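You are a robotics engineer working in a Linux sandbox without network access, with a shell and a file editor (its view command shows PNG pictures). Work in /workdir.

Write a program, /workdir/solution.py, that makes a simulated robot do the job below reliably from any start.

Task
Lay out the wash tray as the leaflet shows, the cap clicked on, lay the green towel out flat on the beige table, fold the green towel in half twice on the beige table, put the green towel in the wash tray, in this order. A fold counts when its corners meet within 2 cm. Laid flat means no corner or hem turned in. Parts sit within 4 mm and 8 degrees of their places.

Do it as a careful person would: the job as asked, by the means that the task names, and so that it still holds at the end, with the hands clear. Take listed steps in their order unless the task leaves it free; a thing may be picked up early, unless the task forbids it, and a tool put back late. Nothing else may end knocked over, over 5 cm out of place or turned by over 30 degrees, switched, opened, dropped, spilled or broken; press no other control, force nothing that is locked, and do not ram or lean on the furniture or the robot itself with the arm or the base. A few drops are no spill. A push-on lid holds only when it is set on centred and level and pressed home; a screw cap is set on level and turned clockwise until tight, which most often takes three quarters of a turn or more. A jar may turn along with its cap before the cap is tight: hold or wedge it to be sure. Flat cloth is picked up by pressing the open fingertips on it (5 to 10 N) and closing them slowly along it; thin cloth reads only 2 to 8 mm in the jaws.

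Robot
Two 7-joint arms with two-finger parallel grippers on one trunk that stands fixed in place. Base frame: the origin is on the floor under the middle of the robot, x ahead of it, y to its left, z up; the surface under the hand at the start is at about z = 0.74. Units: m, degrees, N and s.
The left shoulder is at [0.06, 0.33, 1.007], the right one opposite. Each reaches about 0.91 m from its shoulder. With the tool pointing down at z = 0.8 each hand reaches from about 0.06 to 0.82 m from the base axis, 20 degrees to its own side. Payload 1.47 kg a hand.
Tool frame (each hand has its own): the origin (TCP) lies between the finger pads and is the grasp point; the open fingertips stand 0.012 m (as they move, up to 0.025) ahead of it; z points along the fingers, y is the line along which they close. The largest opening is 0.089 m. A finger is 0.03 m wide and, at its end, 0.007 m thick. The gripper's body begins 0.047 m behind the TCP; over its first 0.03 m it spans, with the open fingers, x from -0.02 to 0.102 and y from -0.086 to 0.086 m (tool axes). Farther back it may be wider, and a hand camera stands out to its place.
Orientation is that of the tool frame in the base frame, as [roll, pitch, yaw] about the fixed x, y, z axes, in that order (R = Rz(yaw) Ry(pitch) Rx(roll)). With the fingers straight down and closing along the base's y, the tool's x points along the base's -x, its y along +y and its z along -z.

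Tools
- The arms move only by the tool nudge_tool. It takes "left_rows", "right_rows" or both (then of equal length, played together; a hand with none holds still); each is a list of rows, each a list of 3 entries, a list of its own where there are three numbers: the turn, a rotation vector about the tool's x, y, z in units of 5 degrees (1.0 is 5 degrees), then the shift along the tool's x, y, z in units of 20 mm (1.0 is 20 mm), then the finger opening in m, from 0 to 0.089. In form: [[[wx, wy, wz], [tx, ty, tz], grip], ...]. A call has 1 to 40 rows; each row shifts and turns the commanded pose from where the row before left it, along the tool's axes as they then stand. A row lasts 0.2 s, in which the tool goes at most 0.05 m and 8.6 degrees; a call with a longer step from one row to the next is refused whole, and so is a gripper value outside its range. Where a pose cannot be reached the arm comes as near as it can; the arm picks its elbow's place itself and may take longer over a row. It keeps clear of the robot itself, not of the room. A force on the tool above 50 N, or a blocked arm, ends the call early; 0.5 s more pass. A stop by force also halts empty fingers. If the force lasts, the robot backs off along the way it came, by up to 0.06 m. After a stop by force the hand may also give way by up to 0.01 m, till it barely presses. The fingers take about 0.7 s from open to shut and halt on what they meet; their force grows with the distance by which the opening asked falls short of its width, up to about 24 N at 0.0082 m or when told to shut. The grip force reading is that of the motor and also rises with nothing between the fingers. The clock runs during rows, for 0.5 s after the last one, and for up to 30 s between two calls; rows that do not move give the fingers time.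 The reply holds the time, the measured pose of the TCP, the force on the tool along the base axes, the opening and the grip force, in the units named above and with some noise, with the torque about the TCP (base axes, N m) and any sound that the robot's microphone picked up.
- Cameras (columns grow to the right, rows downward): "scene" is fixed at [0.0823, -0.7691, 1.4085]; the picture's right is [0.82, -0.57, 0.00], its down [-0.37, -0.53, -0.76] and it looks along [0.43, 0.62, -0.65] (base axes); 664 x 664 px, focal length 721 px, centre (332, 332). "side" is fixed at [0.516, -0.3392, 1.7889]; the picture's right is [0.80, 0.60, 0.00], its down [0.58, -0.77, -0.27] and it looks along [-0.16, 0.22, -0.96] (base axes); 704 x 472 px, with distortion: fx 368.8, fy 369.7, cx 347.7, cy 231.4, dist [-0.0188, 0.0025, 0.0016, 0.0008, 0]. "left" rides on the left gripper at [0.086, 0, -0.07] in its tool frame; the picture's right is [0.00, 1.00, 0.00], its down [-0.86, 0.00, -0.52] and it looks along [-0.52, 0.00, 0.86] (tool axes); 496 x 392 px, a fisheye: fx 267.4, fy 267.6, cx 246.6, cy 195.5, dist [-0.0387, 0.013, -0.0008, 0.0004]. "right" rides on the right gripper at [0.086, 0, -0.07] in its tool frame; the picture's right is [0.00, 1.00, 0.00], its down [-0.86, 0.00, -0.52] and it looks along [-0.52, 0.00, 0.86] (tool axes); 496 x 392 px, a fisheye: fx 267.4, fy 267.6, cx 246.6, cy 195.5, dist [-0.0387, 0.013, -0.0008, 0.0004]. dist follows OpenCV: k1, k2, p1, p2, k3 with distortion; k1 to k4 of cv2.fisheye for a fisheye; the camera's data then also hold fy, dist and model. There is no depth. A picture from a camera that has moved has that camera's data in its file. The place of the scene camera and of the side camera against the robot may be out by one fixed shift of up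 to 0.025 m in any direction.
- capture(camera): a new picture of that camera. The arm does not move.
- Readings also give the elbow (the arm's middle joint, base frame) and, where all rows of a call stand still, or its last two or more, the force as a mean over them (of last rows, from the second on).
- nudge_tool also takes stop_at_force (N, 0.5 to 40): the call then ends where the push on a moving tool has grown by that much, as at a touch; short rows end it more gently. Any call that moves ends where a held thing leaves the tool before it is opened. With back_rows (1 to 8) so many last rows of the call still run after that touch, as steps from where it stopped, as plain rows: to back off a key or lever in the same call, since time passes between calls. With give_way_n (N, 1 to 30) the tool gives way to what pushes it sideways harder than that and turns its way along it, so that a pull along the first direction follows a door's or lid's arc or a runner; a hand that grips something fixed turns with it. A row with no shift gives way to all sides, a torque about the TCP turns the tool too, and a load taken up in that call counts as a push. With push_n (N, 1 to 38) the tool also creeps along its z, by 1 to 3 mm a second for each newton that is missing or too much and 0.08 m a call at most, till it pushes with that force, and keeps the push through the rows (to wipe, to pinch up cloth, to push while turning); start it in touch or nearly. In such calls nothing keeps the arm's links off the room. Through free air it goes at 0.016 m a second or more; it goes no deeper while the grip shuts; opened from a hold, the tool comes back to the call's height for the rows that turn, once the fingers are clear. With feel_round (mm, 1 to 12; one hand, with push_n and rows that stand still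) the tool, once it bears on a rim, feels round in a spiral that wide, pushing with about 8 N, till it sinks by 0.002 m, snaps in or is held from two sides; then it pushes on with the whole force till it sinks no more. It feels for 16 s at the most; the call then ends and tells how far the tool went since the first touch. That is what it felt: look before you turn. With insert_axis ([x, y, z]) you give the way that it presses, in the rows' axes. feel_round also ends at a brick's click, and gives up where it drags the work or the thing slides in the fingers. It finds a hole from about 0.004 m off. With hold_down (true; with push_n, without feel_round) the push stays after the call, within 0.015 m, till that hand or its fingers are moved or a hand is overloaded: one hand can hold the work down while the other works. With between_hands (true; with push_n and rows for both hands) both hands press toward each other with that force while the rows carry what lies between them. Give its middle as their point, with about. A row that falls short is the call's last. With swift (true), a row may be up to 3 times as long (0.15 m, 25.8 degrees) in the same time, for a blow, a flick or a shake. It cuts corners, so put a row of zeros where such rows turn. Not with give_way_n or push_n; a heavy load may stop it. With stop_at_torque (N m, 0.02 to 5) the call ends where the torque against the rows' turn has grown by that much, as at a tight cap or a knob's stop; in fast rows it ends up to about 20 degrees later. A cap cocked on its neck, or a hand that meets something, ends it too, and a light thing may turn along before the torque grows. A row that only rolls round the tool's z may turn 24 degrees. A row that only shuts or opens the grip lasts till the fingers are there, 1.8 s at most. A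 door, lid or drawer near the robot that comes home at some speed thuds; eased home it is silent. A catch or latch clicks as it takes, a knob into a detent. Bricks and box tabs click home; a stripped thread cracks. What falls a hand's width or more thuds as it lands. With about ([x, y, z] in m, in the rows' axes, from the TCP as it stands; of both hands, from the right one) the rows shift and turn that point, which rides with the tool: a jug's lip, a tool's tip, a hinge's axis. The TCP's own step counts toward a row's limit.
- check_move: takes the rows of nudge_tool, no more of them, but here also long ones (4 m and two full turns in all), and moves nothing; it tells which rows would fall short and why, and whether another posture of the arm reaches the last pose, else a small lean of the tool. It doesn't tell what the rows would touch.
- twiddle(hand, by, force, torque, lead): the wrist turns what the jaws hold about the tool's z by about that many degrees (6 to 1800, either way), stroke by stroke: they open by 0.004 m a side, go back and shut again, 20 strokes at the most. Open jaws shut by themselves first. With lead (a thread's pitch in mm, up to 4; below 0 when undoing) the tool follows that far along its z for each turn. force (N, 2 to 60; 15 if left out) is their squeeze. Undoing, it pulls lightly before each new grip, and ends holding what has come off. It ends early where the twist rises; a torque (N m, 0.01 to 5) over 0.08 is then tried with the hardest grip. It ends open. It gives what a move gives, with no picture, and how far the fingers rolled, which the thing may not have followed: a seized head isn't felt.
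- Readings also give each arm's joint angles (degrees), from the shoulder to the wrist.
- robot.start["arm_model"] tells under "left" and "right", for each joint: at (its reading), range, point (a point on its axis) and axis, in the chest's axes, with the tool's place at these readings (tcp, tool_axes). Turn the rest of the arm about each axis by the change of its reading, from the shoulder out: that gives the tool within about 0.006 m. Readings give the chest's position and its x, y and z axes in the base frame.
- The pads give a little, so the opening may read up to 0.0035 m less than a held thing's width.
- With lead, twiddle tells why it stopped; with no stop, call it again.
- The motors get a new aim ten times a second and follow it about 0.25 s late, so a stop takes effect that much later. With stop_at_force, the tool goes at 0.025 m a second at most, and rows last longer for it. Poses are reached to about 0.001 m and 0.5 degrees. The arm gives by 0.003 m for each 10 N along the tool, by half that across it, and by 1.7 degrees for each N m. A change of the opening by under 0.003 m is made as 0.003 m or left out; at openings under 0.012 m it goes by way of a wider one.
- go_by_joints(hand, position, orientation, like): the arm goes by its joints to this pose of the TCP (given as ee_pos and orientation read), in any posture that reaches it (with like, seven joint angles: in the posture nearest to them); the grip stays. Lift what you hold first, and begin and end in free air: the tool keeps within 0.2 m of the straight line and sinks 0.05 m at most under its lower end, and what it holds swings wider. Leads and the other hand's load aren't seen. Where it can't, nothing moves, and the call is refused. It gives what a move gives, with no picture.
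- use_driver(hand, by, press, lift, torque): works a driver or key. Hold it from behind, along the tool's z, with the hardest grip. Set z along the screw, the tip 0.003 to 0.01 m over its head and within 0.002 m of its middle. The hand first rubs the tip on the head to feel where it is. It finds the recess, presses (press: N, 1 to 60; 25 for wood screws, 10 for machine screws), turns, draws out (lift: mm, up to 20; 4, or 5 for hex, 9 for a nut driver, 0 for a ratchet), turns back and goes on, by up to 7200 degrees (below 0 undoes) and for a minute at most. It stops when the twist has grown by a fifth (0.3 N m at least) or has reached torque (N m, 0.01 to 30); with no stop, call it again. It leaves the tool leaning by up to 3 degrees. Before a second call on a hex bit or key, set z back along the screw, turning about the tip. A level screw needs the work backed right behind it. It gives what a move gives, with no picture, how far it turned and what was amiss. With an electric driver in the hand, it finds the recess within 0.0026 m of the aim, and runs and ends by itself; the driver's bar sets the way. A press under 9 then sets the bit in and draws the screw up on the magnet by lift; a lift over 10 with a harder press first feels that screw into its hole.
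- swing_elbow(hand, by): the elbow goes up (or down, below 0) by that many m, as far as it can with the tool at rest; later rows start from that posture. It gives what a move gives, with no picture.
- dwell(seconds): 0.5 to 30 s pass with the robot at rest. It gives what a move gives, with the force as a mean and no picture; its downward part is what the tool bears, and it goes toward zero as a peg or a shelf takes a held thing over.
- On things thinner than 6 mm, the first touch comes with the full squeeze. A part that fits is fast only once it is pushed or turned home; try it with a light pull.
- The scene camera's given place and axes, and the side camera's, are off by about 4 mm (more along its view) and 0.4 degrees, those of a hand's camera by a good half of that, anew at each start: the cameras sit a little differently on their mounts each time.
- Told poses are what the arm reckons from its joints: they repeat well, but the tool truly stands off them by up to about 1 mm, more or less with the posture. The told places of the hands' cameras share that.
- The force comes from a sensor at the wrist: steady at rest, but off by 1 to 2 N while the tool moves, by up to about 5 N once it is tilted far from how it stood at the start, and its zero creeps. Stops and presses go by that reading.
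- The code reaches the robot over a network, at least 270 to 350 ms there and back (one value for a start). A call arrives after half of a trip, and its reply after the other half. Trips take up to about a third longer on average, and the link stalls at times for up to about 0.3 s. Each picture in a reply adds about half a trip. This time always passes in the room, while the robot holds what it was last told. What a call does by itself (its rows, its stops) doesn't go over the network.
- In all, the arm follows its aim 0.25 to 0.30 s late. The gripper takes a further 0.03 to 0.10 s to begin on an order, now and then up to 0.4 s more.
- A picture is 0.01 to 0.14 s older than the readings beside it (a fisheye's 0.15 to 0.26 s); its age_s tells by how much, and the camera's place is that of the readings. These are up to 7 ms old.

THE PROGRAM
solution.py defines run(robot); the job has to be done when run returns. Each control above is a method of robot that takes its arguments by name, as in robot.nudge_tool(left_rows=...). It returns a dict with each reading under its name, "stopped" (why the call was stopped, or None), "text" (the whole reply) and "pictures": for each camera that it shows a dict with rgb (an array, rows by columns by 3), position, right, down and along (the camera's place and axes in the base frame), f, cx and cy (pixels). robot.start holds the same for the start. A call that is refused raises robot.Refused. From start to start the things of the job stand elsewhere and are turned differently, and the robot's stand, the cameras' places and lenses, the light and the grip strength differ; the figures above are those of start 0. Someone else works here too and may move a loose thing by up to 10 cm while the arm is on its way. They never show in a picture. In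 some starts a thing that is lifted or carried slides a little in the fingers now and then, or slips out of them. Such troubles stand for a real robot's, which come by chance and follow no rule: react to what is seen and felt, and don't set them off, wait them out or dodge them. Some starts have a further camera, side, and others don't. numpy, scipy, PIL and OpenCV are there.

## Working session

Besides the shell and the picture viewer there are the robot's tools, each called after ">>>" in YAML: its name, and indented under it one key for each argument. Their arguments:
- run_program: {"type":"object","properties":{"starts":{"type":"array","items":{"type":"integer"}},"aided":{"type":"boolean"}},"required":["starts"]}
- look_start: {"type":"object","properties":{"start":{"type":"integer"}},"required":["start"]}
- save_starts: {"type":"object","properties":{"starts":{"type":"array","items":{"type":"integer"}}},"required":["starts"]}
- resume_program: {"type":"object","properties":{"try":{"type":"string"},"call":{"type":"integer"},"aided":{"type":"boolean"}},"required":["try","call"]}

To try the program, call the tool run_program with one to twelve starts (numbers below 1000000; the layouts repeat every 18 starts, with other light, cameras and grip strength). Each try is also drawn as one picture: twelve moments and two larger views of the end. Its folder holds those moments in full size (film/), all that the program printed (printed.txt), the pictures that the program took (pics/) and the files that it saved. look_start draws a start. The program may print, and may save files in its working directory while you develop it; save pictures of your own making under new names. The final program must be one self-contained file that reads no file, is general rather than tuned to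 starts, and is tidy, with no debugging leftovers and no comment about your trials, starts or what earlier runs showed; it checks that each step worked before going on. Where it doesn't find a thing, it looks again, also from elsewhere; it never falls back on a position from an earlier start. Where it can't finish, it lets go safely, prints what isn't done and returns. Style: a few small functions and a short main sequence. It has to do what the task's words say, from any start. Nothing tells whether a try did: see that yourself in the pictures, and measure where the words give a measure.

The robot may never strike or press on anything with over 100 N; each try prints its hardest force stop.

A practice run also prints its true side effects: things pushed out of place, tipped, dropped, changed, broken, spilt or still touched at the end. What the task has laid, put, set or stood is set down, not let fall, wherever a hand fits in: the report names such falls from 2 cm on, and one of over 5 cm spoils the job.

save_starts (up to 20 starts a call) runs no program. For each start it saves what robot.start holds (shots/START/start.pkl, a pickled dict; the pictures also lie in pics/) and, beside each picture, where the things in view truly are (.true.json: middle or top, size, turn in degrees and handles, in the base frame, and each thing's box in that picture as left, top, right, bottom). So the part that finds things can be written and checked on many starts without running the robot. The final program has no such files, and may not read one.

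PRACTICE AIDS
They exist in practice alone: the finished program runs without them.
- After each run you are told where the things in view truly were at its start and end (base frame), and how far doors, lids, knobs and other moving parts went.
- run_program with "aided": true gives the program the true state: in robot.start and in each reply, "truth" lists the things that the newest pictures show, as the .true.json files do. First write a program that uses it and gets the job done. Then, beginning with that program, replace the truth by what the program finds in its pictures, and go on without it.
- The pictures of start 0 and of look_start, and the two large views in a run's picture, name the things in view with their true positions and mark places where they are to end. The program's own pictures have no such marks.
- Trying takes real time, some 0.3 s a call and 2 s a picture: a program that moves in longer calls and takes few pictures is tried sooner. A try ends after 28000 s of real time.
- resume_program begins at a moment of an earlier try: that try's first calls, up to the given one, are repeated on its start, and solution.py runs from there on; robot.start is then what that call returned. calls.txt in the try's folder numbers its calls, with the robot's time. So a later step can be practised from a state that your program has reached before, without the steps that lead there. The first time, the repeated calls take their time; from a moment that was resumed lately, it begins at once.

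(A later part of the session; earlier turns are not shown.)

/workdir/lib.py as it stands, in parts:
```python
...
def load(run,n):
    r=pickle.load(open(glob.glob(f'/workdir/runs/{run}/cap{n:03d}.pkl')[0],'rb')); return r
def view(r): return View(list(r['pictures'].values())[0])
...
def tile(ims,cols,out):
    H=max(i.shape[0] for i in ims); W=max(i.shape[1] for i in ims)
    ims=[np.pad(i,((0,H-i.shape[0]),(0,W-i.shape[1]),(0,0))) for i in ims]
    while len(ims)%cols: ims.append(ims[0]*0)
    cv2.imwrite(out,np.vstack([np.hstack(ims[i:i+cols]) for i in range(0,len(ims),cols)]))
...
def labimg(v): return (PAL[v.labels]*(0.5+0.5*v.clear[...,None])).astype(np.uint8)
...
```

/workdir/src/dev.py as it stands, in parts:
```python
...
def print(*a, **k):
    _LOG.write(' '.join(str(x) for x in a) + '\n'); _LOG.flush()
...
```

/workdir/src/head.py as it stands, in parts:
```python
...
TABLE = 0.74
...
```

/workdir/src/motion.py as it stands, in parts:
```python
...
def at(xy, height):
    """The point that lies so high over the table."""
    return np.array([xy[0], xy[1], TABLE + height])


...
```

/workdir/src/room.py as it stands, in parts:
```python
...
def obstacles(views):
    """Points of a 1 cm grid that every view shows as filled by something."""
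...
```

>>> run_program:
  starts: [0,4,7,10,12,15,17,3]
  aided: true

```text
start 0: the program ran to its end; ended at 44 s after 22 calls; force stops 0; side effects: none; picture: runs/006_start0/film.png
truly, at the start (base frame, m): white soap dish middle [0.528, -0.166, 0.749], turned -150.0 degrees; pink soap middle [0.727, 0.026, 0.753], turned -154.0 degrees; orange hand scrubber middle [0.603, -0.041, 0.755], turned -97.0 degrees; yellow lotion bottle middle [0.631, 0.252, 0.793], turned -22.0 degrees; white push cap middle [0.737, -0.072, 0.751], turned 62.0 degrees; green towel middle [0.339, 0.038, 0.766], its own corners [[0.343, 0.023, 0.743], [0.319, -0.077, 0.755], [0.277, 0.118, 0.743], [0.441, 0.013, 0.753]], 23% lying open; beige table top [0.547, 0.183, 0.74], turned 90.0 degrees; wash tray top [0.351, -0.39, 0.746], turned 90.0 degrees; pink fridge bottle middle [0.445, 0.26, 0.815], turned 90.0 degrees; pink fridge bottle middle [0.54, 0.26, 0.815], turned 90.0 degrees; steel brush cup middle [0.35, 0.25, 0.77], turned -90.0 degrees; pink fridge bottle middle [0.54, 0.35, 0.815], turned 90.0 degrees; small yellow funnel middle [0.445, 0.35, 0.775], turned 90.0 degrees; short bottle brush middle [0.272, 0.295, 0.806], turned -90.0 degrees; small yellow funnel middle [0.35, 0.34, 0.775], turned 90.0 degrees; black funnel peg middle [0.295, 0.425, 0.795], turned -90.0 degrees
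truly, at the end (base frame, m): white soap dish middle [0.528, -0.166, 0.749], turned -150.0 degrees; pink soap middle [0.727, 0.026, 0.753], turned -154.0 degrees; orange hand scrubber middle [0.603, -0.041, 0.755], turned -97.0 degrees; yellow lotion bottle middle [0.631, 0.252, 0.793], turned -22.0 degrees; white push cap middle [0.737, -0.072, 0.751], turned 62.0 degrees; green towel middle [0.339, 0.038, 0.766], its own corners [[0.343, 0.023, 0.743], [0.319, -0.077, 0.755], [0.277, 0.118, 0.743], [0.441, 0.013, 0.753]], 23% lying open; beige table top [0.547, 0.183, 0.74], turned 90.0 degrees; wash tray top [0.351, -0.39, 0.746], turned 90.0 degrees; wash tray middle [0.395, -0.39, 0.754], turned -90.0 degrees; wash tray leaflet middle [0.706, -0.331, 0.873], turned -89.0 degrees; pink fridge bottle middle [0.445, 0.26, 0.815], turned 90.0 degrees; black funnel peg middle [0.295, 0.425, 0.795], turned -90.0 degrees; pink fridge bottle middle [0.54, 0.35, 0.815], turned 90.0 degrees; black funnel peg middle [0.295, 0.48, 0.795], turned -90.0 degrees; small yellow funnel middle [0.35, 0.34, 0.775], turned 90.0 degrees; short bottle brush middle [0.272, 0.295, 0.806], turned -90.0 degrees

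start 4: the program ran to its end; ended at 45 s after 22 calls; force stops 0; side effects: none; picture: runs/006_start4/film.png
truly, at the start (base frame, m): white soap dish middle [0.57, -0.219, 0.749], turned 161.0 degrees; pink soap middle [0.862, -0.022, 0.753], turned -93.0 degrees; orange hand scrubber middle [0.654, 0.01, 0.755], turned -104.0 degrees; yellow lotion bottle middle [0.757, 0.058, 0.793], turned 47.0 degrees; white push cap middle [0.711, -0.078, 0.751], turned -62.0 degrees; green towel middle [0.445, -0.024, 0.761], its own corners [[0.448, -0.047, 0.743], [0.383, -0.134, 0.751], [0.428, 0.036, 0.743], [0.564, -0.083, 0.749]], 27% lying open; beige table top [0.647, 0.133, 0.74], turned 90.0 degrees; wash tray top [0.451, -0.44, 0.746], turned 90.0 degrees; wash tray middle [0.495, -0.44, 0.754], turned -90.0 degrees; pink fridge bottle middle [0.545, 0.21, 0.815], turned 90.0 degrees; short bottle brush middle [0.372, 0.245, 0.806], turned -90.0 degrees; steel brush cup middle [0.45, 0.2, 0.77], turned -90.0 degrees; small yellow funnel middle [0.45, 0.29, 0.775], turned 90.0 degrees; pink fridge bottle middle [0.64, 0.21, 0.815], turned 90.0 degrees; black funnel peg middle [0.395, 0.375, 0.795], turned -90.0 degrees; small yellow funnel middle [0.545, 0.3, 0.775], turned 90.0 degrees
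truly, at the end (base frame, m): white soap dish middle [0.57, -0.219, 0.749], turned 161.0 degrees; pink soap middle [0.862, -0.022, 0.753], turned -93.0 degrees; orange hand scrubber middle [0.654, 0.01, 0.755], turned -104.0 degrees; yellow lotion bottle middle [0.757, 0.058, 0.793], turned 47.0 degrees; white push cap middle [0.711, -0.078, 0.751], turned -62.0 degrees; green towel middle [0.445, -0.024, 0.761], its own corners [[0.448, -0.047, 0.743], [0.383, -0.134, 0.751], [0.428, 0.036, 0.743], [0.564, -0.083, 0.749]], 27% lying open; beige table top [0.647, 0.133, 0.74], turned 90.0 degrees; wash tray top [0.451, -0.44, 0.746], turned 90.0 degrees; wash tray middle [0.495, -0.44, 0.754], turned -90.0 degrees; wash tray leaflet middle [0.849, -0.395, 0.873], turned -90.0 degrees; black funnel peg middle [0.395, 0.375, 0.795], turned -90.0 degrees; black funnel peg middle [0.395, 0.43, 0.795], turned -90.0 degrees; white bottle peg middle [0.395, 0.49, 0.803], turned -90.0 degrees; white bottle peg middle [0.395, 0.555, 0.803], turned -90.0 degrees; short bottle brush middle [0.372, 0.245, 0.806], turned -90.0 degrees; peg strip middle [0.395, 0.5, 0.75], turned -90.0 degrees

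start 7: the program ran to its end; ended at 52 s after 22 calls; force stops 0; side effects: none; picture: runs/006_start7/film.png
truly, at the start (base frame, m): white soap dish middle [0.632, 0.001, 0.749], turned -94.0 degrees; pink soap middle [0.657, 0.11, 0.753], turned 76.0 degrees; orange hand scrubber middle [0.783, 0.158, 0.755], turned 164.0 degrees; yellow lotion bottle middle [0.68, 0.238, 0.793], turned 89.0 degrees; white push cap middle [0.755, 0.363, 0.751], turned 0.0 degrees; green towel middle [0.418, 0.208, 0.763], its own corners [[0.423, 0.192, 0.743], [0.358, 0.104, 0.751], [0.387, 0.301, 0.743], [0.531, 0.151, 0.747]], 25% lying open; beige table top [0.647, 0.333, 0.74], turned 90.0 degrees; wash tray top [0.451, -0.24, 0.746], turned 90.0 degrees; pink fridge bottle middle [0.545, 0.41, 0.815], turned 90.0 degrees; steel brush cup middle [0.45, 0.4, 0.77], turned -90.0 degrees; short bottle brush middle [0.372, 0.445, 0.806], turned -90.0 degrees; pink fridge bottle middle [0.64, 0.41, 0.815], turned 90.0 degrees; small yellow funnel middle [0.45, 0.49, 0.775], turned 90.0 degrees; small yellow funnel middle [0.545, 0.5, 0.775], turned 90.0 degrees; pink fridge bottle middle [0.64, 0.5, 0.815], turned 90.0 degrees; black funnel peg middle [0.395, 0.575, 0.795], turned -90.0 degrees
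truly, at the end (base frame, m): white soap dish middle [0.632, 0.001, 0.749], turned -94.0 degrees; pink soap middle [0.657, 0.11, 0.753], turned 76.0 degrees; orange hand scrubber middle [0.783, 0.158, 0.755], turned 164.0 degrees; yellow lotion bottle middle [0.68, 0.238, 0.793], turned 89.0 degrees; white push cap middle [0.755, 0.363, 0.751], turned 0.0 degrees; green towel middle [0.418, 0.208, 0.763], its own corners [[0.423, 0.192, 0.743], [0.358, 0.104, 0.751], [0.387, 0.301, 0.743], [0.531, 0.151, 0.747]], 25% lying open; beige table top [0.647, 0.333, 0.74], turned 90.0 degrees; wash tray top [0.451, -0.24, 0.746], turned 90.0 degrees; wash tray middle [0.495, -0.24, 0.754], turned -90.0 degrees; wash tray leaflet middle [0.827, -0.189, 0.873], turned -93.0 degrees; short bottle brush middle [0.372, 0.445, 0.806], turned -90.0 degrees; pink fridge bottle middle [0.545, 0.41, 0.815], turned 90.0 degrees; steel brush cup middle [0.45, 0.4, 0.77], turned -90.0 degrees; small yellow funnel middle [0.45, 0.49, 0.775], turned 90.0 degrees; black funnel peg middle [0.395, 0.575, 0.795], turned -90.0 degrees; pink fridge bottle middle [0.64, 0.41, 0.815], turned 90.0 degrees

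start 10: the program ran to its end; ended at 46 s after 22 calls; force stops 0; side effects: none; picture: runs/006_start10/film.png
truly, at the start (base frame, m): white soap dish middle [0.714, -0.108, 0.749], turned 102.0 degrees; pink soap middle [0.508, -0.226, 0.753], turned -38.0 degrees; orange hand scrubber middle [0.723, 0.006, 0.755], turned 20.0 degrees; yellow lotion bottle middle [0.635, 0.049, 0.793], turned -127.0 degrees; white push cap middle [0.628, 0.138, 0.751], turned -99.0 degrees; green towel middle [0.428, 0.0, 0.766], its own corners [[0.427, -0.013, 0.743], [0.365, -0.095, 0.755], [0.425, 0.071, 0.743], [0.538, -0.047, 0.743]], 21% lying open; beige table top [0.597, 0.133, 0.74], turned 90.0 degrees; wash tray top [0.401, -0.44, 0.746], turned 90.0 degrees; pink fridge bottle middle [0.495, 0.21, 0.815], turned 90.0 degrees; pink fridge bottle middle [0.59, 0.21, 0.815], turned 90.0 degrees; steel brush cup middle [0.4, 0.2, 0.77], turned -90.0 degrees; short bottle brush middle [0.322, 0.245, 0.806], turned -90.0 degrees; pink fridge bottle middle [0.59, 0.3, 0.815], turned 90.0 degrees; small yellow funnel middle [0.4, 0.29, 0.775], turned 90.0 degrees; small yellow funnel middle [0.495, 0.3, 0.775], turned 90.0 degrees; black funnel peg middle [0.345, 0.375, 0.795], turned -90.0 degrees
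truly, at the end (base frame, m): white soap dish middle [0.714, -0.108, 0.749], turned 102.0 degrees; pink soap middle [0.508, -0.226, 0.753], turned -38.0 degrees; orange hand scrubber middle [0.723, 0.006, 0.755], turned 20.0 degrees; yellow lotion bottle middle [0.635, 0.049, 0.793], turned -127.0 degrees; white push cap middle [0.628, 0.138, 0.751], turned -99.0 degrees; green towel middle [0.428, 0.0, 0.766], its own corners [[0.427, -0.013, 0.743], [0.365, -0.095, 0.755], [0.425, 0.071, 0.743], [0.538, -0.047, 0.743]], 21% lying open; beige table top [0.597, 0.133, 0.74], turned 90.0 degrees; wash tray top [0.401, -0.44, 0.746], turned 90.0 degrees; wash tray middle [0.445, -0.44, 0.754], turned -90.0 degrees; wash tray leaflet middle [0.769, -0.394, 0.873], turned -92.0 degrees; black funnel peg middle [0.345, 0.375, 0.795], turned -90.0 degrees; black funnel peg middle [0.345, 0.43, 0.795], turned -90.0 degrees; white bottle peg middle [0.345, 0.49, 0.803], turned -90.0 degrees; white bottle peg middle [0.345, 0.555, 0.803], turned -90.0 degrees; small yellow funnel middle [0.4, 0.29, 0.775], turned 90.0 degrees; pink fridge bottle middle [0.495, 0.21, 0.815], turned 90.0 degrees

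start 12: the program ran to its end; ended at 47 s after 22 calls; force stops 0; side effects: none; picture: runs/006_start12/film.png
truly, at the start (base frame, m): white soap dish middle [0.538, 0.004, 0.749], turned -165.0 degrees; pink soap middle [0.68, 0.043, 0.753], turned -38.0 degrees; orange hand scrubber middle [0.556, 0.261, 0.755], turned 130.0 degrees; yellow lotion bottle middle [0.675, 0.171, 0.793], turned 89.0 degrees; white push cap middle [0.758, 0.261, 0.751], turned 71.0 degrees; green towel middle [0.426, 0.104, 0.764], its own corners [[0.425, 0.089, 0.743], [0.364, 0.004, 0.754], [0.385, 0.215, 0.743], [0.53, 0.055, 0.747]], 25% lying open; beige table top [0.597, 0.283, 0.74], turned 90.0 degrees; wash tray top [0.401, -0.29, 0.746], turned 90.0 degrees; pink fridge bottle middle [0.495, 0.36, 0.815], turned 90.0 degrees; pink fridge bottle middle [0.59, 0.36, 0.815], turned 90.0 degrees; steel brush cup middle [0.4, 0.35, 0.77], turned -90.0 degrees; pink fridge bottle middle [0.59, 0.45, 0.815], turned 90.0 degrees; short bottle brush middle [0.322, 0.395, 0.806], turned -90.0 degrees; small yellow funnel middle [0.4, 0.44, 0.775], turned 90.0 degrees; small yellow funnel middle [0.495, 0.45, 0.775], turned 90.0 degrees; wash tray middle [0.445, -0.29, 0.754], turned -90.0 degrees
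truly, at the end (base frame, m): white soap dish middle [0.538, 0.004, 0.749], turned -165.0 degrees; pink soap middle [0.68, 0.043, 0.753], turned -38.0 degrees; orange hand scrubber middle [0.556, 0.261, 0.755], turned 130.0 degrees; yellow lotion bottle middle [0.675, 0.171, 0.793], turned 89.0 degrees; white push cap middle [0.758, 0.261, 0.751], turned 71.0 degrees; green towel middle [0.426, 0.104, 0.764], its own corners [[0.425, 0.089, 0.743], [0.364, 0.004, 0.754], [0.385, 0.215, 0.743], [0.53, 0.055, 0.747]], 25% lying open; beige table top [0.597, 0.283, 0.74], turned 90.0 degrees; wash tray top [0.401, -0.29, 0.746], turned 90.0 degrees; wash tray middle [0.445, -0.29, 0.754], turned -90.0 degrees; wash tray leaflet middle [0.758, -0.235, 0.873], turned -93.0 degrees; pink fridge bottle middle [0.495, 0.36, 0.815], turned 90.0 degrees; short bottle brush middle [0.322, 0.395, 0.806], turned -90.0 degrees; steel brush cup middle [0.4, 0.35, 0.77], turned -90.0 degrees; small yellow funnel middle [0.4, 0.44, 0.775], turned 90.0 degrees; black funnel peg middle [0.345, 0.525, 0.795], turned -90.0 degrees; pink fridge bottle middle [0.59, 0.36, 0.815], turned 90.0 degrees

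start 15: the program ran to its end; ended at 44 s after 22 calls; force stops 0; side effects: none; picture: runs/006_start15/film.png
truly, at the start (base frame, m): white soap dish middle [0.586, -0.116, 0.749], turned 8.0 degrees; pink soap middle [0.569, 0.136, 0.753], turned -162.0 degrees; orange hand scrubber middle [0.577, 0.042, 0.755], turned -90.0 degrees; yellow lotion bottle middle [0.713, 0.164, 0.793], turned -31.0 degrees; white push cap middle [0.44, 0.228, 0.751], turned -151.0 degrees; green towel middle [0.313, 0.087, 0.764], its own corners [[0.318, 0.073, 0.743], [0.255, -0.011, 0.754], [0.29, 0.169, 0.743], [0.43, 0.042, 0.743]], 22% lying open; beige table top [0.548, 0.233, 0.74], turned 90.0 degrees; wash tray top [0.351, -0.34, 0.746], turned 90.0 degrees; pink fridge bottle middle [0.445, 0.31, 0.815], turned 90.0 degrees; pink fridge bottle middle [0.54, 0.31, 0.815], turned 90.0 degrees; steel brush cup middle [0.35, 0.3, 0.77], turned -90.0 degrees; pink fridge bottle middle [0.54, 0.4, 0.815], turned 90.0 degrees; short bottle brush middle [0.272, 0.345, 0.806], turned -90.0 degrees; wash tray middle [0.395, -0.34, 0.754], turned -90.0 degrees; small yellow funnel middle [0.445, 0.4, 0.775], turned 90.0 degrees; small yellow funnel middle [0.35, 0.39, 0.775], turned 90.0 degrees
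truly, at the end (base frame, m): white soap dish middle [0.586, -0.116, 0.749], turned 8.0 degrees; pink soap middle [0.569, 0.136, 0.753], turned -162.0 degrees; orange hand scrubber middle [0.577, 0.042, 0.755], turned -90.0 degrees; yellow lotion bottle middle [0.713, 0.164, 0.793], turned -31.0 degrees; white push cap middle [0.44, 0.228, 0.751], turned -151.0 degrees; green towel middle [0.313, 0.087, 0.764], its own corners [[0.318, 0.073, 0.743], [0.255, -0.011, 0.754], [0.29, 0.169, 0.743], [0.43, 0.042, 0.743]], 22% lying open; beige table top [0.548, 0.233, 0.74], turned 90.0 degrees; wash tray top [0.351, -0.34, 0.746], turned 90.0 degrees; wash tray middle [0.395, -0.34, 0.754], turned -90.0 degrees; wash tray leaflet middle [0.78, -0.255, 0.873], turned -90.0 degrees; pink fridge bottle middle [0.445, 0.31, 0.815], turned 90.0 degrees; pink fridge bottle middle [0.54, 0.4, 0.815], turned 90.0 degrees; black funnel peg middle [0.295, 0.475, 0.795], turned -90.0 degrees; short bottle brush middle [0.272, 0.345, 0.806], turned -90.0 degrees; small yellow funnel middle [0.35, 0.39, 0.775], turned 90.0 degrees; pink fridge bottle middle [0.54, 0.31, 0.815], turned 90.0 degrees

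start 17: the program ran to its end; ended at 46 s after 22 calls; force stops 0; side effects: none; picture: runs/006_start17/film.png
truly, at the start (base frame, m): white soap dish middle [0.477, -0.015, 0.749], turned 143.0 degrees; pink soap middle [0.659, 0.322, 0.753], turned 48.0 degrees; orange hand scrubber middle [0.592, 0.107, 0.755], turned -120.0 degrees; yellow lotion bottle middle [0.744, 0.092, 0.793], turned -112.0 degrees; white push cap middle [0.56, 0.208, 0.751], turned -164.0 degrees; green towel middle [0.33, 0.128, 0.762], its own corners [[0.323, 0.107, 0.743], [0.254, 0.036, 0.751], [0.342, 0.224, 0.743], [0.435, 0.051, 0.744]], 26% lying open; beige table top [0.547, 0.282, 0.74], turned 90.0 degrees; wash tray top [0.351, -0.29, 0.746], turned 90.0 degrees; pink fridge bottle middle [0.54, 0.36, 0.815], turned 90.0 degrees; pink fridge bottle middle [0.54, 0.45, 0.815], turned 90.0 degrees; pink fridge bottle middle [0.445, 0.36, 0.815], turned 90.0 degrees; small yellow funnel middle [0.445, 0.45, 0.775], turned 90.0 degrees; wash tray middle [0.395, -0.29, 0.754], turned -90.0 degrees; steel brush cup middle [0.35, 0.35, 0.77], turned -90.0 degrees; small yellow funnel middle [0.35, 0.44, 0.775], turned 90.0 degrees; wash tray leaflet middle [0.749, -0.245, 0.873], turned -90.0 degrees
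truly, at the end (base frame, m): white soap dish middle [0.477, -0.015, 0.749], turned 143.0 degrees; pink soap middle [0.659, 0.322, 0.753], turned 48.0 degrees; orange hand scrubber middle [0.592, 0.107, 0.755], turned -120.0 degrees; yellow lotion bottle middle [0.744, 0.092, 0.793], turned -112.0 degrees; white push cap middle [0.56, 0.208, 0.751], turned -164.0 degrees; green towel middle [0.33, 0.128, 0.762], its own corners [[0.323, 0.107, 0.743], [0.254, 0.036, 0.751], [0.342, 0.224, 0.743], [0.435, 0.051, 0.744]], 26% lying open; beige table top [0.547, 0.282, 0.74], turned 90.0 degrees; wash tray top [0.351, -0.29, 0.746], turned 90.0 degrees; wash tray middle [0.395, -0.29, 0.754], turned -90.0 degrees; wash tray leaflet middle [0.749, -0.245, 0.873], turned -90.0 degrees; pink fridge bottle middle [0.445, 0.36, 0.815], turned 90.0 degrees; pink fridge bottle middle [0.54, 0.36, 0.815], turned 90.0 degrees; pink fridge bottle middle [0.54, 0.45, 0.815], turned 90.0 degrees; short bottle brush middle [0.272, 0.395, 0.806], turned -90.0 degrees; steel brush cup middle [0.35, 0.35, 0.77], turned -90.0 degrees; small yellow funnel middle [0.35, 0.44, 0.775], turned 90.0 degrees

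start 3: the program ran to its end; ended at 43 s after 22 calls; force stops 0; side effects: none; picture: runs/006_start3/film.png
truly, at the start (base frame, m): white soap dish middle [0.62, -0.194, 0.749], turned -97.0 degrees; pink soap middle [0.65, -0.037, 0.753], turned 96.0 degrees; orange hand scrubber middle [0.65, 0.084, 0.755], turned 80.0 degrees; yellow lotion bottle middle [0.758, 0.059, 0.793], turned 175.0 degrees; white push cap middle [0.547, -0.138, 0.751], turned -34.0 degrees; green towel middle [0.368, 0.038, 0.763], its own corners [[0.359, 0.021, 0.743], [0.316, -0.07, 0.749], [0.361, 0.155, 0.746], [0.468, -0.001, 0.743]], 25% lying open; beige table top [0.547, 0.183, 0.74], turned 90.0 degrees; wash tray top [0.351, -0.39, 0.746], turned 90.0 degrees; pink fridge bottle middle [0.445, 0.26, 0.815], turned 90.0 degrees; pink fridge bottle middle [0.54, 0.26, 0.815], turned 90.0 degrees; pink fridge bottle middle [0.54, 0.35, 0.815], turned 90.0 degrees; steel brush cup middle [0.35, 0.25, 0.77], turned -90.0 degrees; small yellow funnel middle [0.445, 0.35, 0.775], turned 90.0 degrees; small yellow funnel middle [0.35, 0.34, 0.775], turned 90.0 degrees; short bottle brush middle [0.272, 0.295, 0.806], turned -90.0 degrees; wash tray middle [0.395, -0.39, 0.754], turned -90.0 degrees
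truly, at the end (base frame, m): white soap dish middle [0.62, -0.194, 0.749], turned -97.0 degrees; pink soap middle [0.65, -0.037, 0.753], turned 96.0 degrees; orange hand scrubber middle [0.65, 0.084, 0.755], turned 80.0 degrees; yellow lotion bottle middle [0.758, 0.059, 0.793], turned 175.0 degrees; white push cap middle [0.547, -0.138, 0.751], turned -34.0 degrees; green towel middle [0.368, 0.038, 0.763], its own corners [[0.359, 0.021, 0.743], [0.316, -0.07, 0.749], [0.361, 0.155, 0.746], [0.468, -0.001, 0.743]], 25% lying open; beige table top [0.547, 0.183, 0.74], turned 90.0 degrees; wash tray top [0.351, -0.39, 0.746], turned 90.0 degrees; wash tray middle [0.395, -0.39, 0.754], turned -90.0 degrees; wash tray leaflet middle [0.775, -0.323, 0.873], turned -89.0 degrees; pink fridge bottle middle [0.445, 0.26, 0.815], turned 90.0 degrees; black funnel peg middle [0.295, 0.425, 0.795], turned -90.0 degrees; pink fridge bottle middle [0.54, 0.35, 0.815], turned 90.0 degrees; black funnel peg middle [0.295, 0.48, 0.795], turned -90.0 degrees; small yellow funnel middle [0.35, 0.34, 0.775], turned 90.0 degrees; short bottle brush middle [0.272, 0.295, 0.806], turned -90.0 degrees
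```

```bash
cd /workdir; ls -l --time-style=full-iso runs/006*/solution.py runs/006*/log.txt | cut -c40-; grep -v '#' runs/006*/log.txt | cut -c10-170; grep -h -E 'REFUSED|STOP|reach' runs/006*/log.txt | cut -c1-250
```

```text
24 10:57:31.594858680 +0000 runs/006_start0/log.txt
24 10:56:03.601728135 +0000 runs/006_start0/solution.py
24 10:57:30.306858626 +0000 runs/006_start10/log.txt
24 10:55:59.466380137 +0000 runs/006_start10/solution.py
24 10:57:38.490858971 +0000 runs/006_start12/log.txt
24 10:56:02.413638435 +0000 runs/006_start12/solution.py
24 10:58:10.290860312 +0000 runs/006_start15/log.txt
24 10:57:01.150139897 +0000 runs/006_start15/solution.py
24 10:57:28.034858530 +0000 runs/006_start17/log.txt
24 10:55:56.993682188 +0000 runs/006_start17/solution.py
24 10:57:24.918858399 +0000 runs/006_start3/log.txt
24 10:55:58.765273545 +0000 runs/006_start3/solution.py
24 10:57:26.558858468 +0000 runs/006_start4/log.txt
24 10:55:59.123809522 +0000 runs/006_start4/solution.py
24 10:58:10.146860306 +0000 runs/006_start7/log.txt
24 10:56:52.430255590 +0000 runs/006_start7/solution.py
start0/log.txt:tray [ 0.3951 -0.3892  0.      0.0339] [-0.5268  0.3968  1.5728 -0.1306  1.604  -2.572 ] 27633
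start0/log.txt:white soap dish (array([ 0.5282, -0.1664,  0.    , 29.6838]), np.float64(0.8770343580470162)) [0.528, -0.166, 0.749] -150.0 1.292921543121338
start0/log.txt:pink soap (array([ 0.7279,  0.0265,  0.    , 26.8104]), np.float64(0.8618556701030928)) [0.727, 0.026, 0.753] -154.0 1.0876741409301758
start0/log.txt:orange hand scrubber (array([  0.6025,  -0.0393,   0.    , 172.6442]), np.float64(0.6115107913669064)) [0.603, -0.041, 0.755] -97.0 0.441076040267
start0/log.txt:yellow lotion bottle (array([  0.6295,   0.2513,   0.    , 140.9177]), np.float64(0.5115511551155115)) [0.631, 0.252, 0.793] -22.0 0.5463147163391
start0/log.txt:white push cap (array([ 0.7378, -0.0725,  0.    , 91.6637]), np.float64(0.6673596673596673)) [0.737, -0.072, 0.751] 62.0 0.6271967887878418
start10/log.txt:tray [ 0.4448 -0.4386  0.      0.0679] [ 0.5502  0.8119 -4.1044 -1.6579 -0.6907 -1.1234] 26718
start10/log.txt:white soap dish (array([  0.715 ,  -0.1076,   0.    , 102.2655]), np.float64(0.829126213592233)) [0.714, -0.108, 0.749] 102.0 1.274329423904419
start10/log.txt:pink soap (array([  0.507 ,  -0.2253,   0.    , 140.7006]), np.float64(0.9350180505415162)) [0.508, -0.226, 0.753] -38.0 0.9791684150695801
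start10/log.txt:orange hand scrubber (array([  0.7197,   0.009 ,   0.    , 110.0859]), np.float64(0.6208333333333333)) [0.723, 0.006, 0.755] 20.0 0.1490120887756
start10/log.txt:yellow lotion bottle (array([  0.6331,   0.0495,   0.    , 170.7317]), np.float64(0.6919540229885057)) [0.635, 0.049, 0.793] -127.0 0.78032422065
start10/log.txt:white push cap (array([ 0.6266,  0.1378,  0.    , 78.1018]), np.float64(0.7171492204899778)) [0.628, 0.138, 0.751] -99.0 0.5181527137756348
start12/log.txt:tray [ 0.4454 -0.291   0.      0.0156] [ 3.0893  3.4018 -0.0229  2.593   3.0735 -3.7297] 27454
start12/log.txt:white soap dish (array([ 0.538 ,  0.0031,  0.    , 14.7283]), np.float64(0.9098196392785571)) [0.538, 0.004, 0.749] -165.0 0.8171603679656982
start12/log.txt:pink soap (array([  0.681 ,   0.0412,   0.    , 142.7041]), np.float64(0.9892857142857143)) [0.68, 0.043, 0.753] -38.0 0.7934560775756836
start12/log.txt:orange hand scrubber (array([ 0.5537,  0.2597,  0.    , 40.3093]), np.float64(0.735)) [0.556, 0.261, 0.755] 130.0 0.2091071605682373
start12/log.txt:yellow lotion bottle (array([ 0.6755,  0.1715,  0.    , 14.7611]), np.float64(0.8108108108108109)) [0.675, 0.171, 0.793] 89.0 0.5310592651367188
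start12/log.txt:white push cap (array([ 0.7581,  0.2607,  0.    , 89.5318]), np.float64(0.9083333333333333)) [0.758, 0.261, 0.751] 71.0 0.540492057800293
start15/log.txt:tray [ 0.3946 -0.3399  0.      0.1136] [ 0.0013  0.0256 -1.9956  0.5751  1.5164  2.8661] 26119
start15/log.txt:white soap dish (array([ 0.585 , -0.1155,  0.    ,  8.6572]), np.float64(0.801038062283737)) [0.586, -0.116, 0.749] 8.0 0.6958703994750977
start15/log.txt:pink soap (array([ 0.5694,  0.1352,  0.    , 18.2563]), np.float64(0.9384615384615385)) [0.569, 0.136, 0.753] -162.0 0.7102298736572266
start15/log.txt:orange hand scrubber (array([ 0.5779,  0.0404,  0.    , -4.891 ]), np.float64(0.6320346320346321)) [0.577, 0.042, 0.755] -90.0 0.2829208374023437
start15/log.txt:yellow lotion bottle (array([ 0.7148,  0.1629,  0.    , 90.1498]), np.float64(0.6630434782608695)) [0.713, 0.164, 0.793] -31.0 0.5601143836975098
start15/log.txt:white push cap (array([ 0.4387,  0.2276,  0.    , 84.1463]), np.float64(0.793859649122807)) [0.44, 0.228, 0.751] -151.0 0.48953771591186523
start17/log.txt:tray [ 0.3952 -0.2914  0.      0.2497] [ 0.2501  2.8896 -4.2708  6.8555  2.6973  0.3988] 27332
start17/log.txt:white soap dish (array([  0.4775,  -0.0161,   0.    , 143.05  ]), np.float64(0.93)) [0.477, -0.015, 0.749] 143.0 1.5427122116088867
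start17/log.txt:pink soap (array([ 0.6583,  0.3219,  0.    , 48.1842]), np.float64(0.7940298507462686)) [0.659, 0.322, 0.753] 48.0 0.9792108535766602
start17/log.txt:orange hand scrubber (array([  0.5893,   0.1078,   0.    , 148.0637]), np.float64(0.6403846153846153)) [0.592, 0.107, 0.755] -120.0 0.30100846290
start17/log.txt:yellow lotion bottle (array([ 0.7422,  0.0925,  0.    , 13.579 ]), np.float64(0.6116751269035533)) [0.744, 0.092, 0.793] -112.0 0.968952417373657
start17/log.txt:white push cap (array([ 0.562 ,  0.2085,  0.    , 56.6182]), np.float64(0.7715736040609137)) [0.56, 0.208, 0.751] -164.0 1.1158790588378906
start3/log.txt:tray [ 0.3955 -0.3899  0.     -0.0283] [ 2.8074 -0.785   0.0132 -0.3629 -0.3939 -1.9476] 28048
start3/log.txt:white soap dish (array([ 0.6207, -0.194 ,  0.    , 83.2199]), np.float64(0.919661733615222)) [0.62, -0.194, 0.749] -97.0 0.8808348178863525
start3/log.txt:pink soap (array([ 0.6497, -0.0368,  0.    , 96.2089]), np.float64(0.9834862385321101)) [0.65, -0.037, 0.753] 96.0 1.0849292278289795
start3/log.txt:orange hand scrubber (array([  0.6494,   0.0853,   0.    , 170.2818]), np.float64(0.73125)) [0.65, 0.084, 0.755] 80.0 0.19769835472106934
start3/log.txt:yellow lotion bottle (array([ 0.758 ,  0.0604,  0.    , 48.7927]), np.float64(0.6482939632545932)) [0.758, 0.059, 0.793] 175.0 0.5845980644226074
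start3/log.txt:white push cap (array([ 0.5475, -0.1375,  0.    , 53.4272]), np.float64(0.8232142857142857)) [0.547, -0.138, 0.751] -34.0 0.6071476936340332
start4/log.txt:tray [ 0.4958 -0.4399  0.      0.0172] [-0.0722 -0.3631  1.6475 -1.0258 -2.4306 -4.9147] 23386
start4/log.txt:white soap dish (array([  0.571 ,  -0.2189,   0.    , 161.3586]), np.float64(0.8835341365461847)) [0.57, -0.219, 0.749] 161.0 1.0603837966918945
start4/log.txt:pink soap (array([ 0.8627, -0.0216,  0.    , 86.376 ]), np.float64(0.8433048433048433)) [0.862, -0.022, 0.753] -93.0 1.6097021102905273
start4/log.txt:orange hand scrubber (array([  0.6528,   0.01  ,   0.    , 169.6748]), np.float64(0.68125)) [0.654, 0.01, 0.755] -104.0 0.4313008785247803
start4/log.txt:yellow lotion bottle (array([ 0.7577,  0.0568,  0.    , 91.4798]), np.float64(0.75)) [0.757, 0.058, 0.793] 47.0 0.8414525985717773
start4/log.txt:white push cap (array([ 0.7119, -0.0783,  0.    , 91.666 ]), np.float64(0.7948243992606284)) [0.711, -0.078, 0.751] -62.0 0.9274575710296631
start7/log.txt:tray [ 0.495  -0.2397  0.      0.1687] [ 0.3818  0.3761  2.3621 -0.8623 -2.7578 -5.2948] 30306
start7/log.txt:white soap dish (array([ 0.6323,  0.0023,  0.    , 86.1627]), np.float64(0.5401709401709401)) [0.632, 0.001, 0.749] -94.0 0.48159360885620117
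start7/log.txt:pink soap (array([ 0.6561,  0.1107,  0.    , 75.9461]), np.float64(0.780718336483932)) [0.657, 0.11, 0.753] 76.0 0.8805332183837891
start7/log.txt:orange hand scrubber (array([ 0.7865,  0.1617,  0.    , 72.3159]), np.float64(0.4154228855721393)) [0.783, 0.158, 0.755] 164.0 0.21608734130859375
start7/log.txt:yellow lotion bottle (array([  0.6812,   0.2369,   0.    , 163.4656]), np.float64(0.378125)) [0.68, 0.238, 0.793] 89.0 0.46889185905456543
start7/log.txt:white push cap (array([ 0.4381, -1.207 ,  0.    , 73.7121]), np.float64(0.4222222222222222)) [0.755, 0.363, 0.751] 0.0 0.22449064254760742
```

```bash
cd /workdir
cat >> lib.py <<'E'
import re
def caps(run): return sorted(int(f[-7:-4]) for f in glob.glob(f'/workdir/runs/{run}/cap*.pkl'))
def hmap(pts):
    H=np.zeros((90,150)); i=np.round((pts[:,0]-0.15)/0.01).astype(int); j=np.round((pts[:,1]+0.7)/0.01).astype(int)
    np.maximum.at(H,(i,j),pts[:,2]-TABLE)
    return cv2.resize(cv2.applyColorMap((H[::-1,::-1]/0.27*255).astype(np.uint8),cv2.COLORMAP_TURBO),None,fx=3.3,fy=3.3,interpolation=cv2.INTER_NEAREST)
E
python3 - <<'E'
exec(open('/workdir/lib.py').read())
ims=[]
V=[view(load('006_start7',n)) for n in caps('006_start7')]
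ims=[labimg(v)[::-1,::-1] for v in V[:6]]
for s in (7,0,4):
    V=[view(load(f'006_start{s}',n)) for n in caps(f'006_start{s}')]
    t=time.time(); ims.append(hmap(obstacles(V))); print(time.time()-t)
tile(ims,3,'v/a.png')
E
```

```text
0.22845792770385742
0.2479851245880127
0.21987128257751465
```

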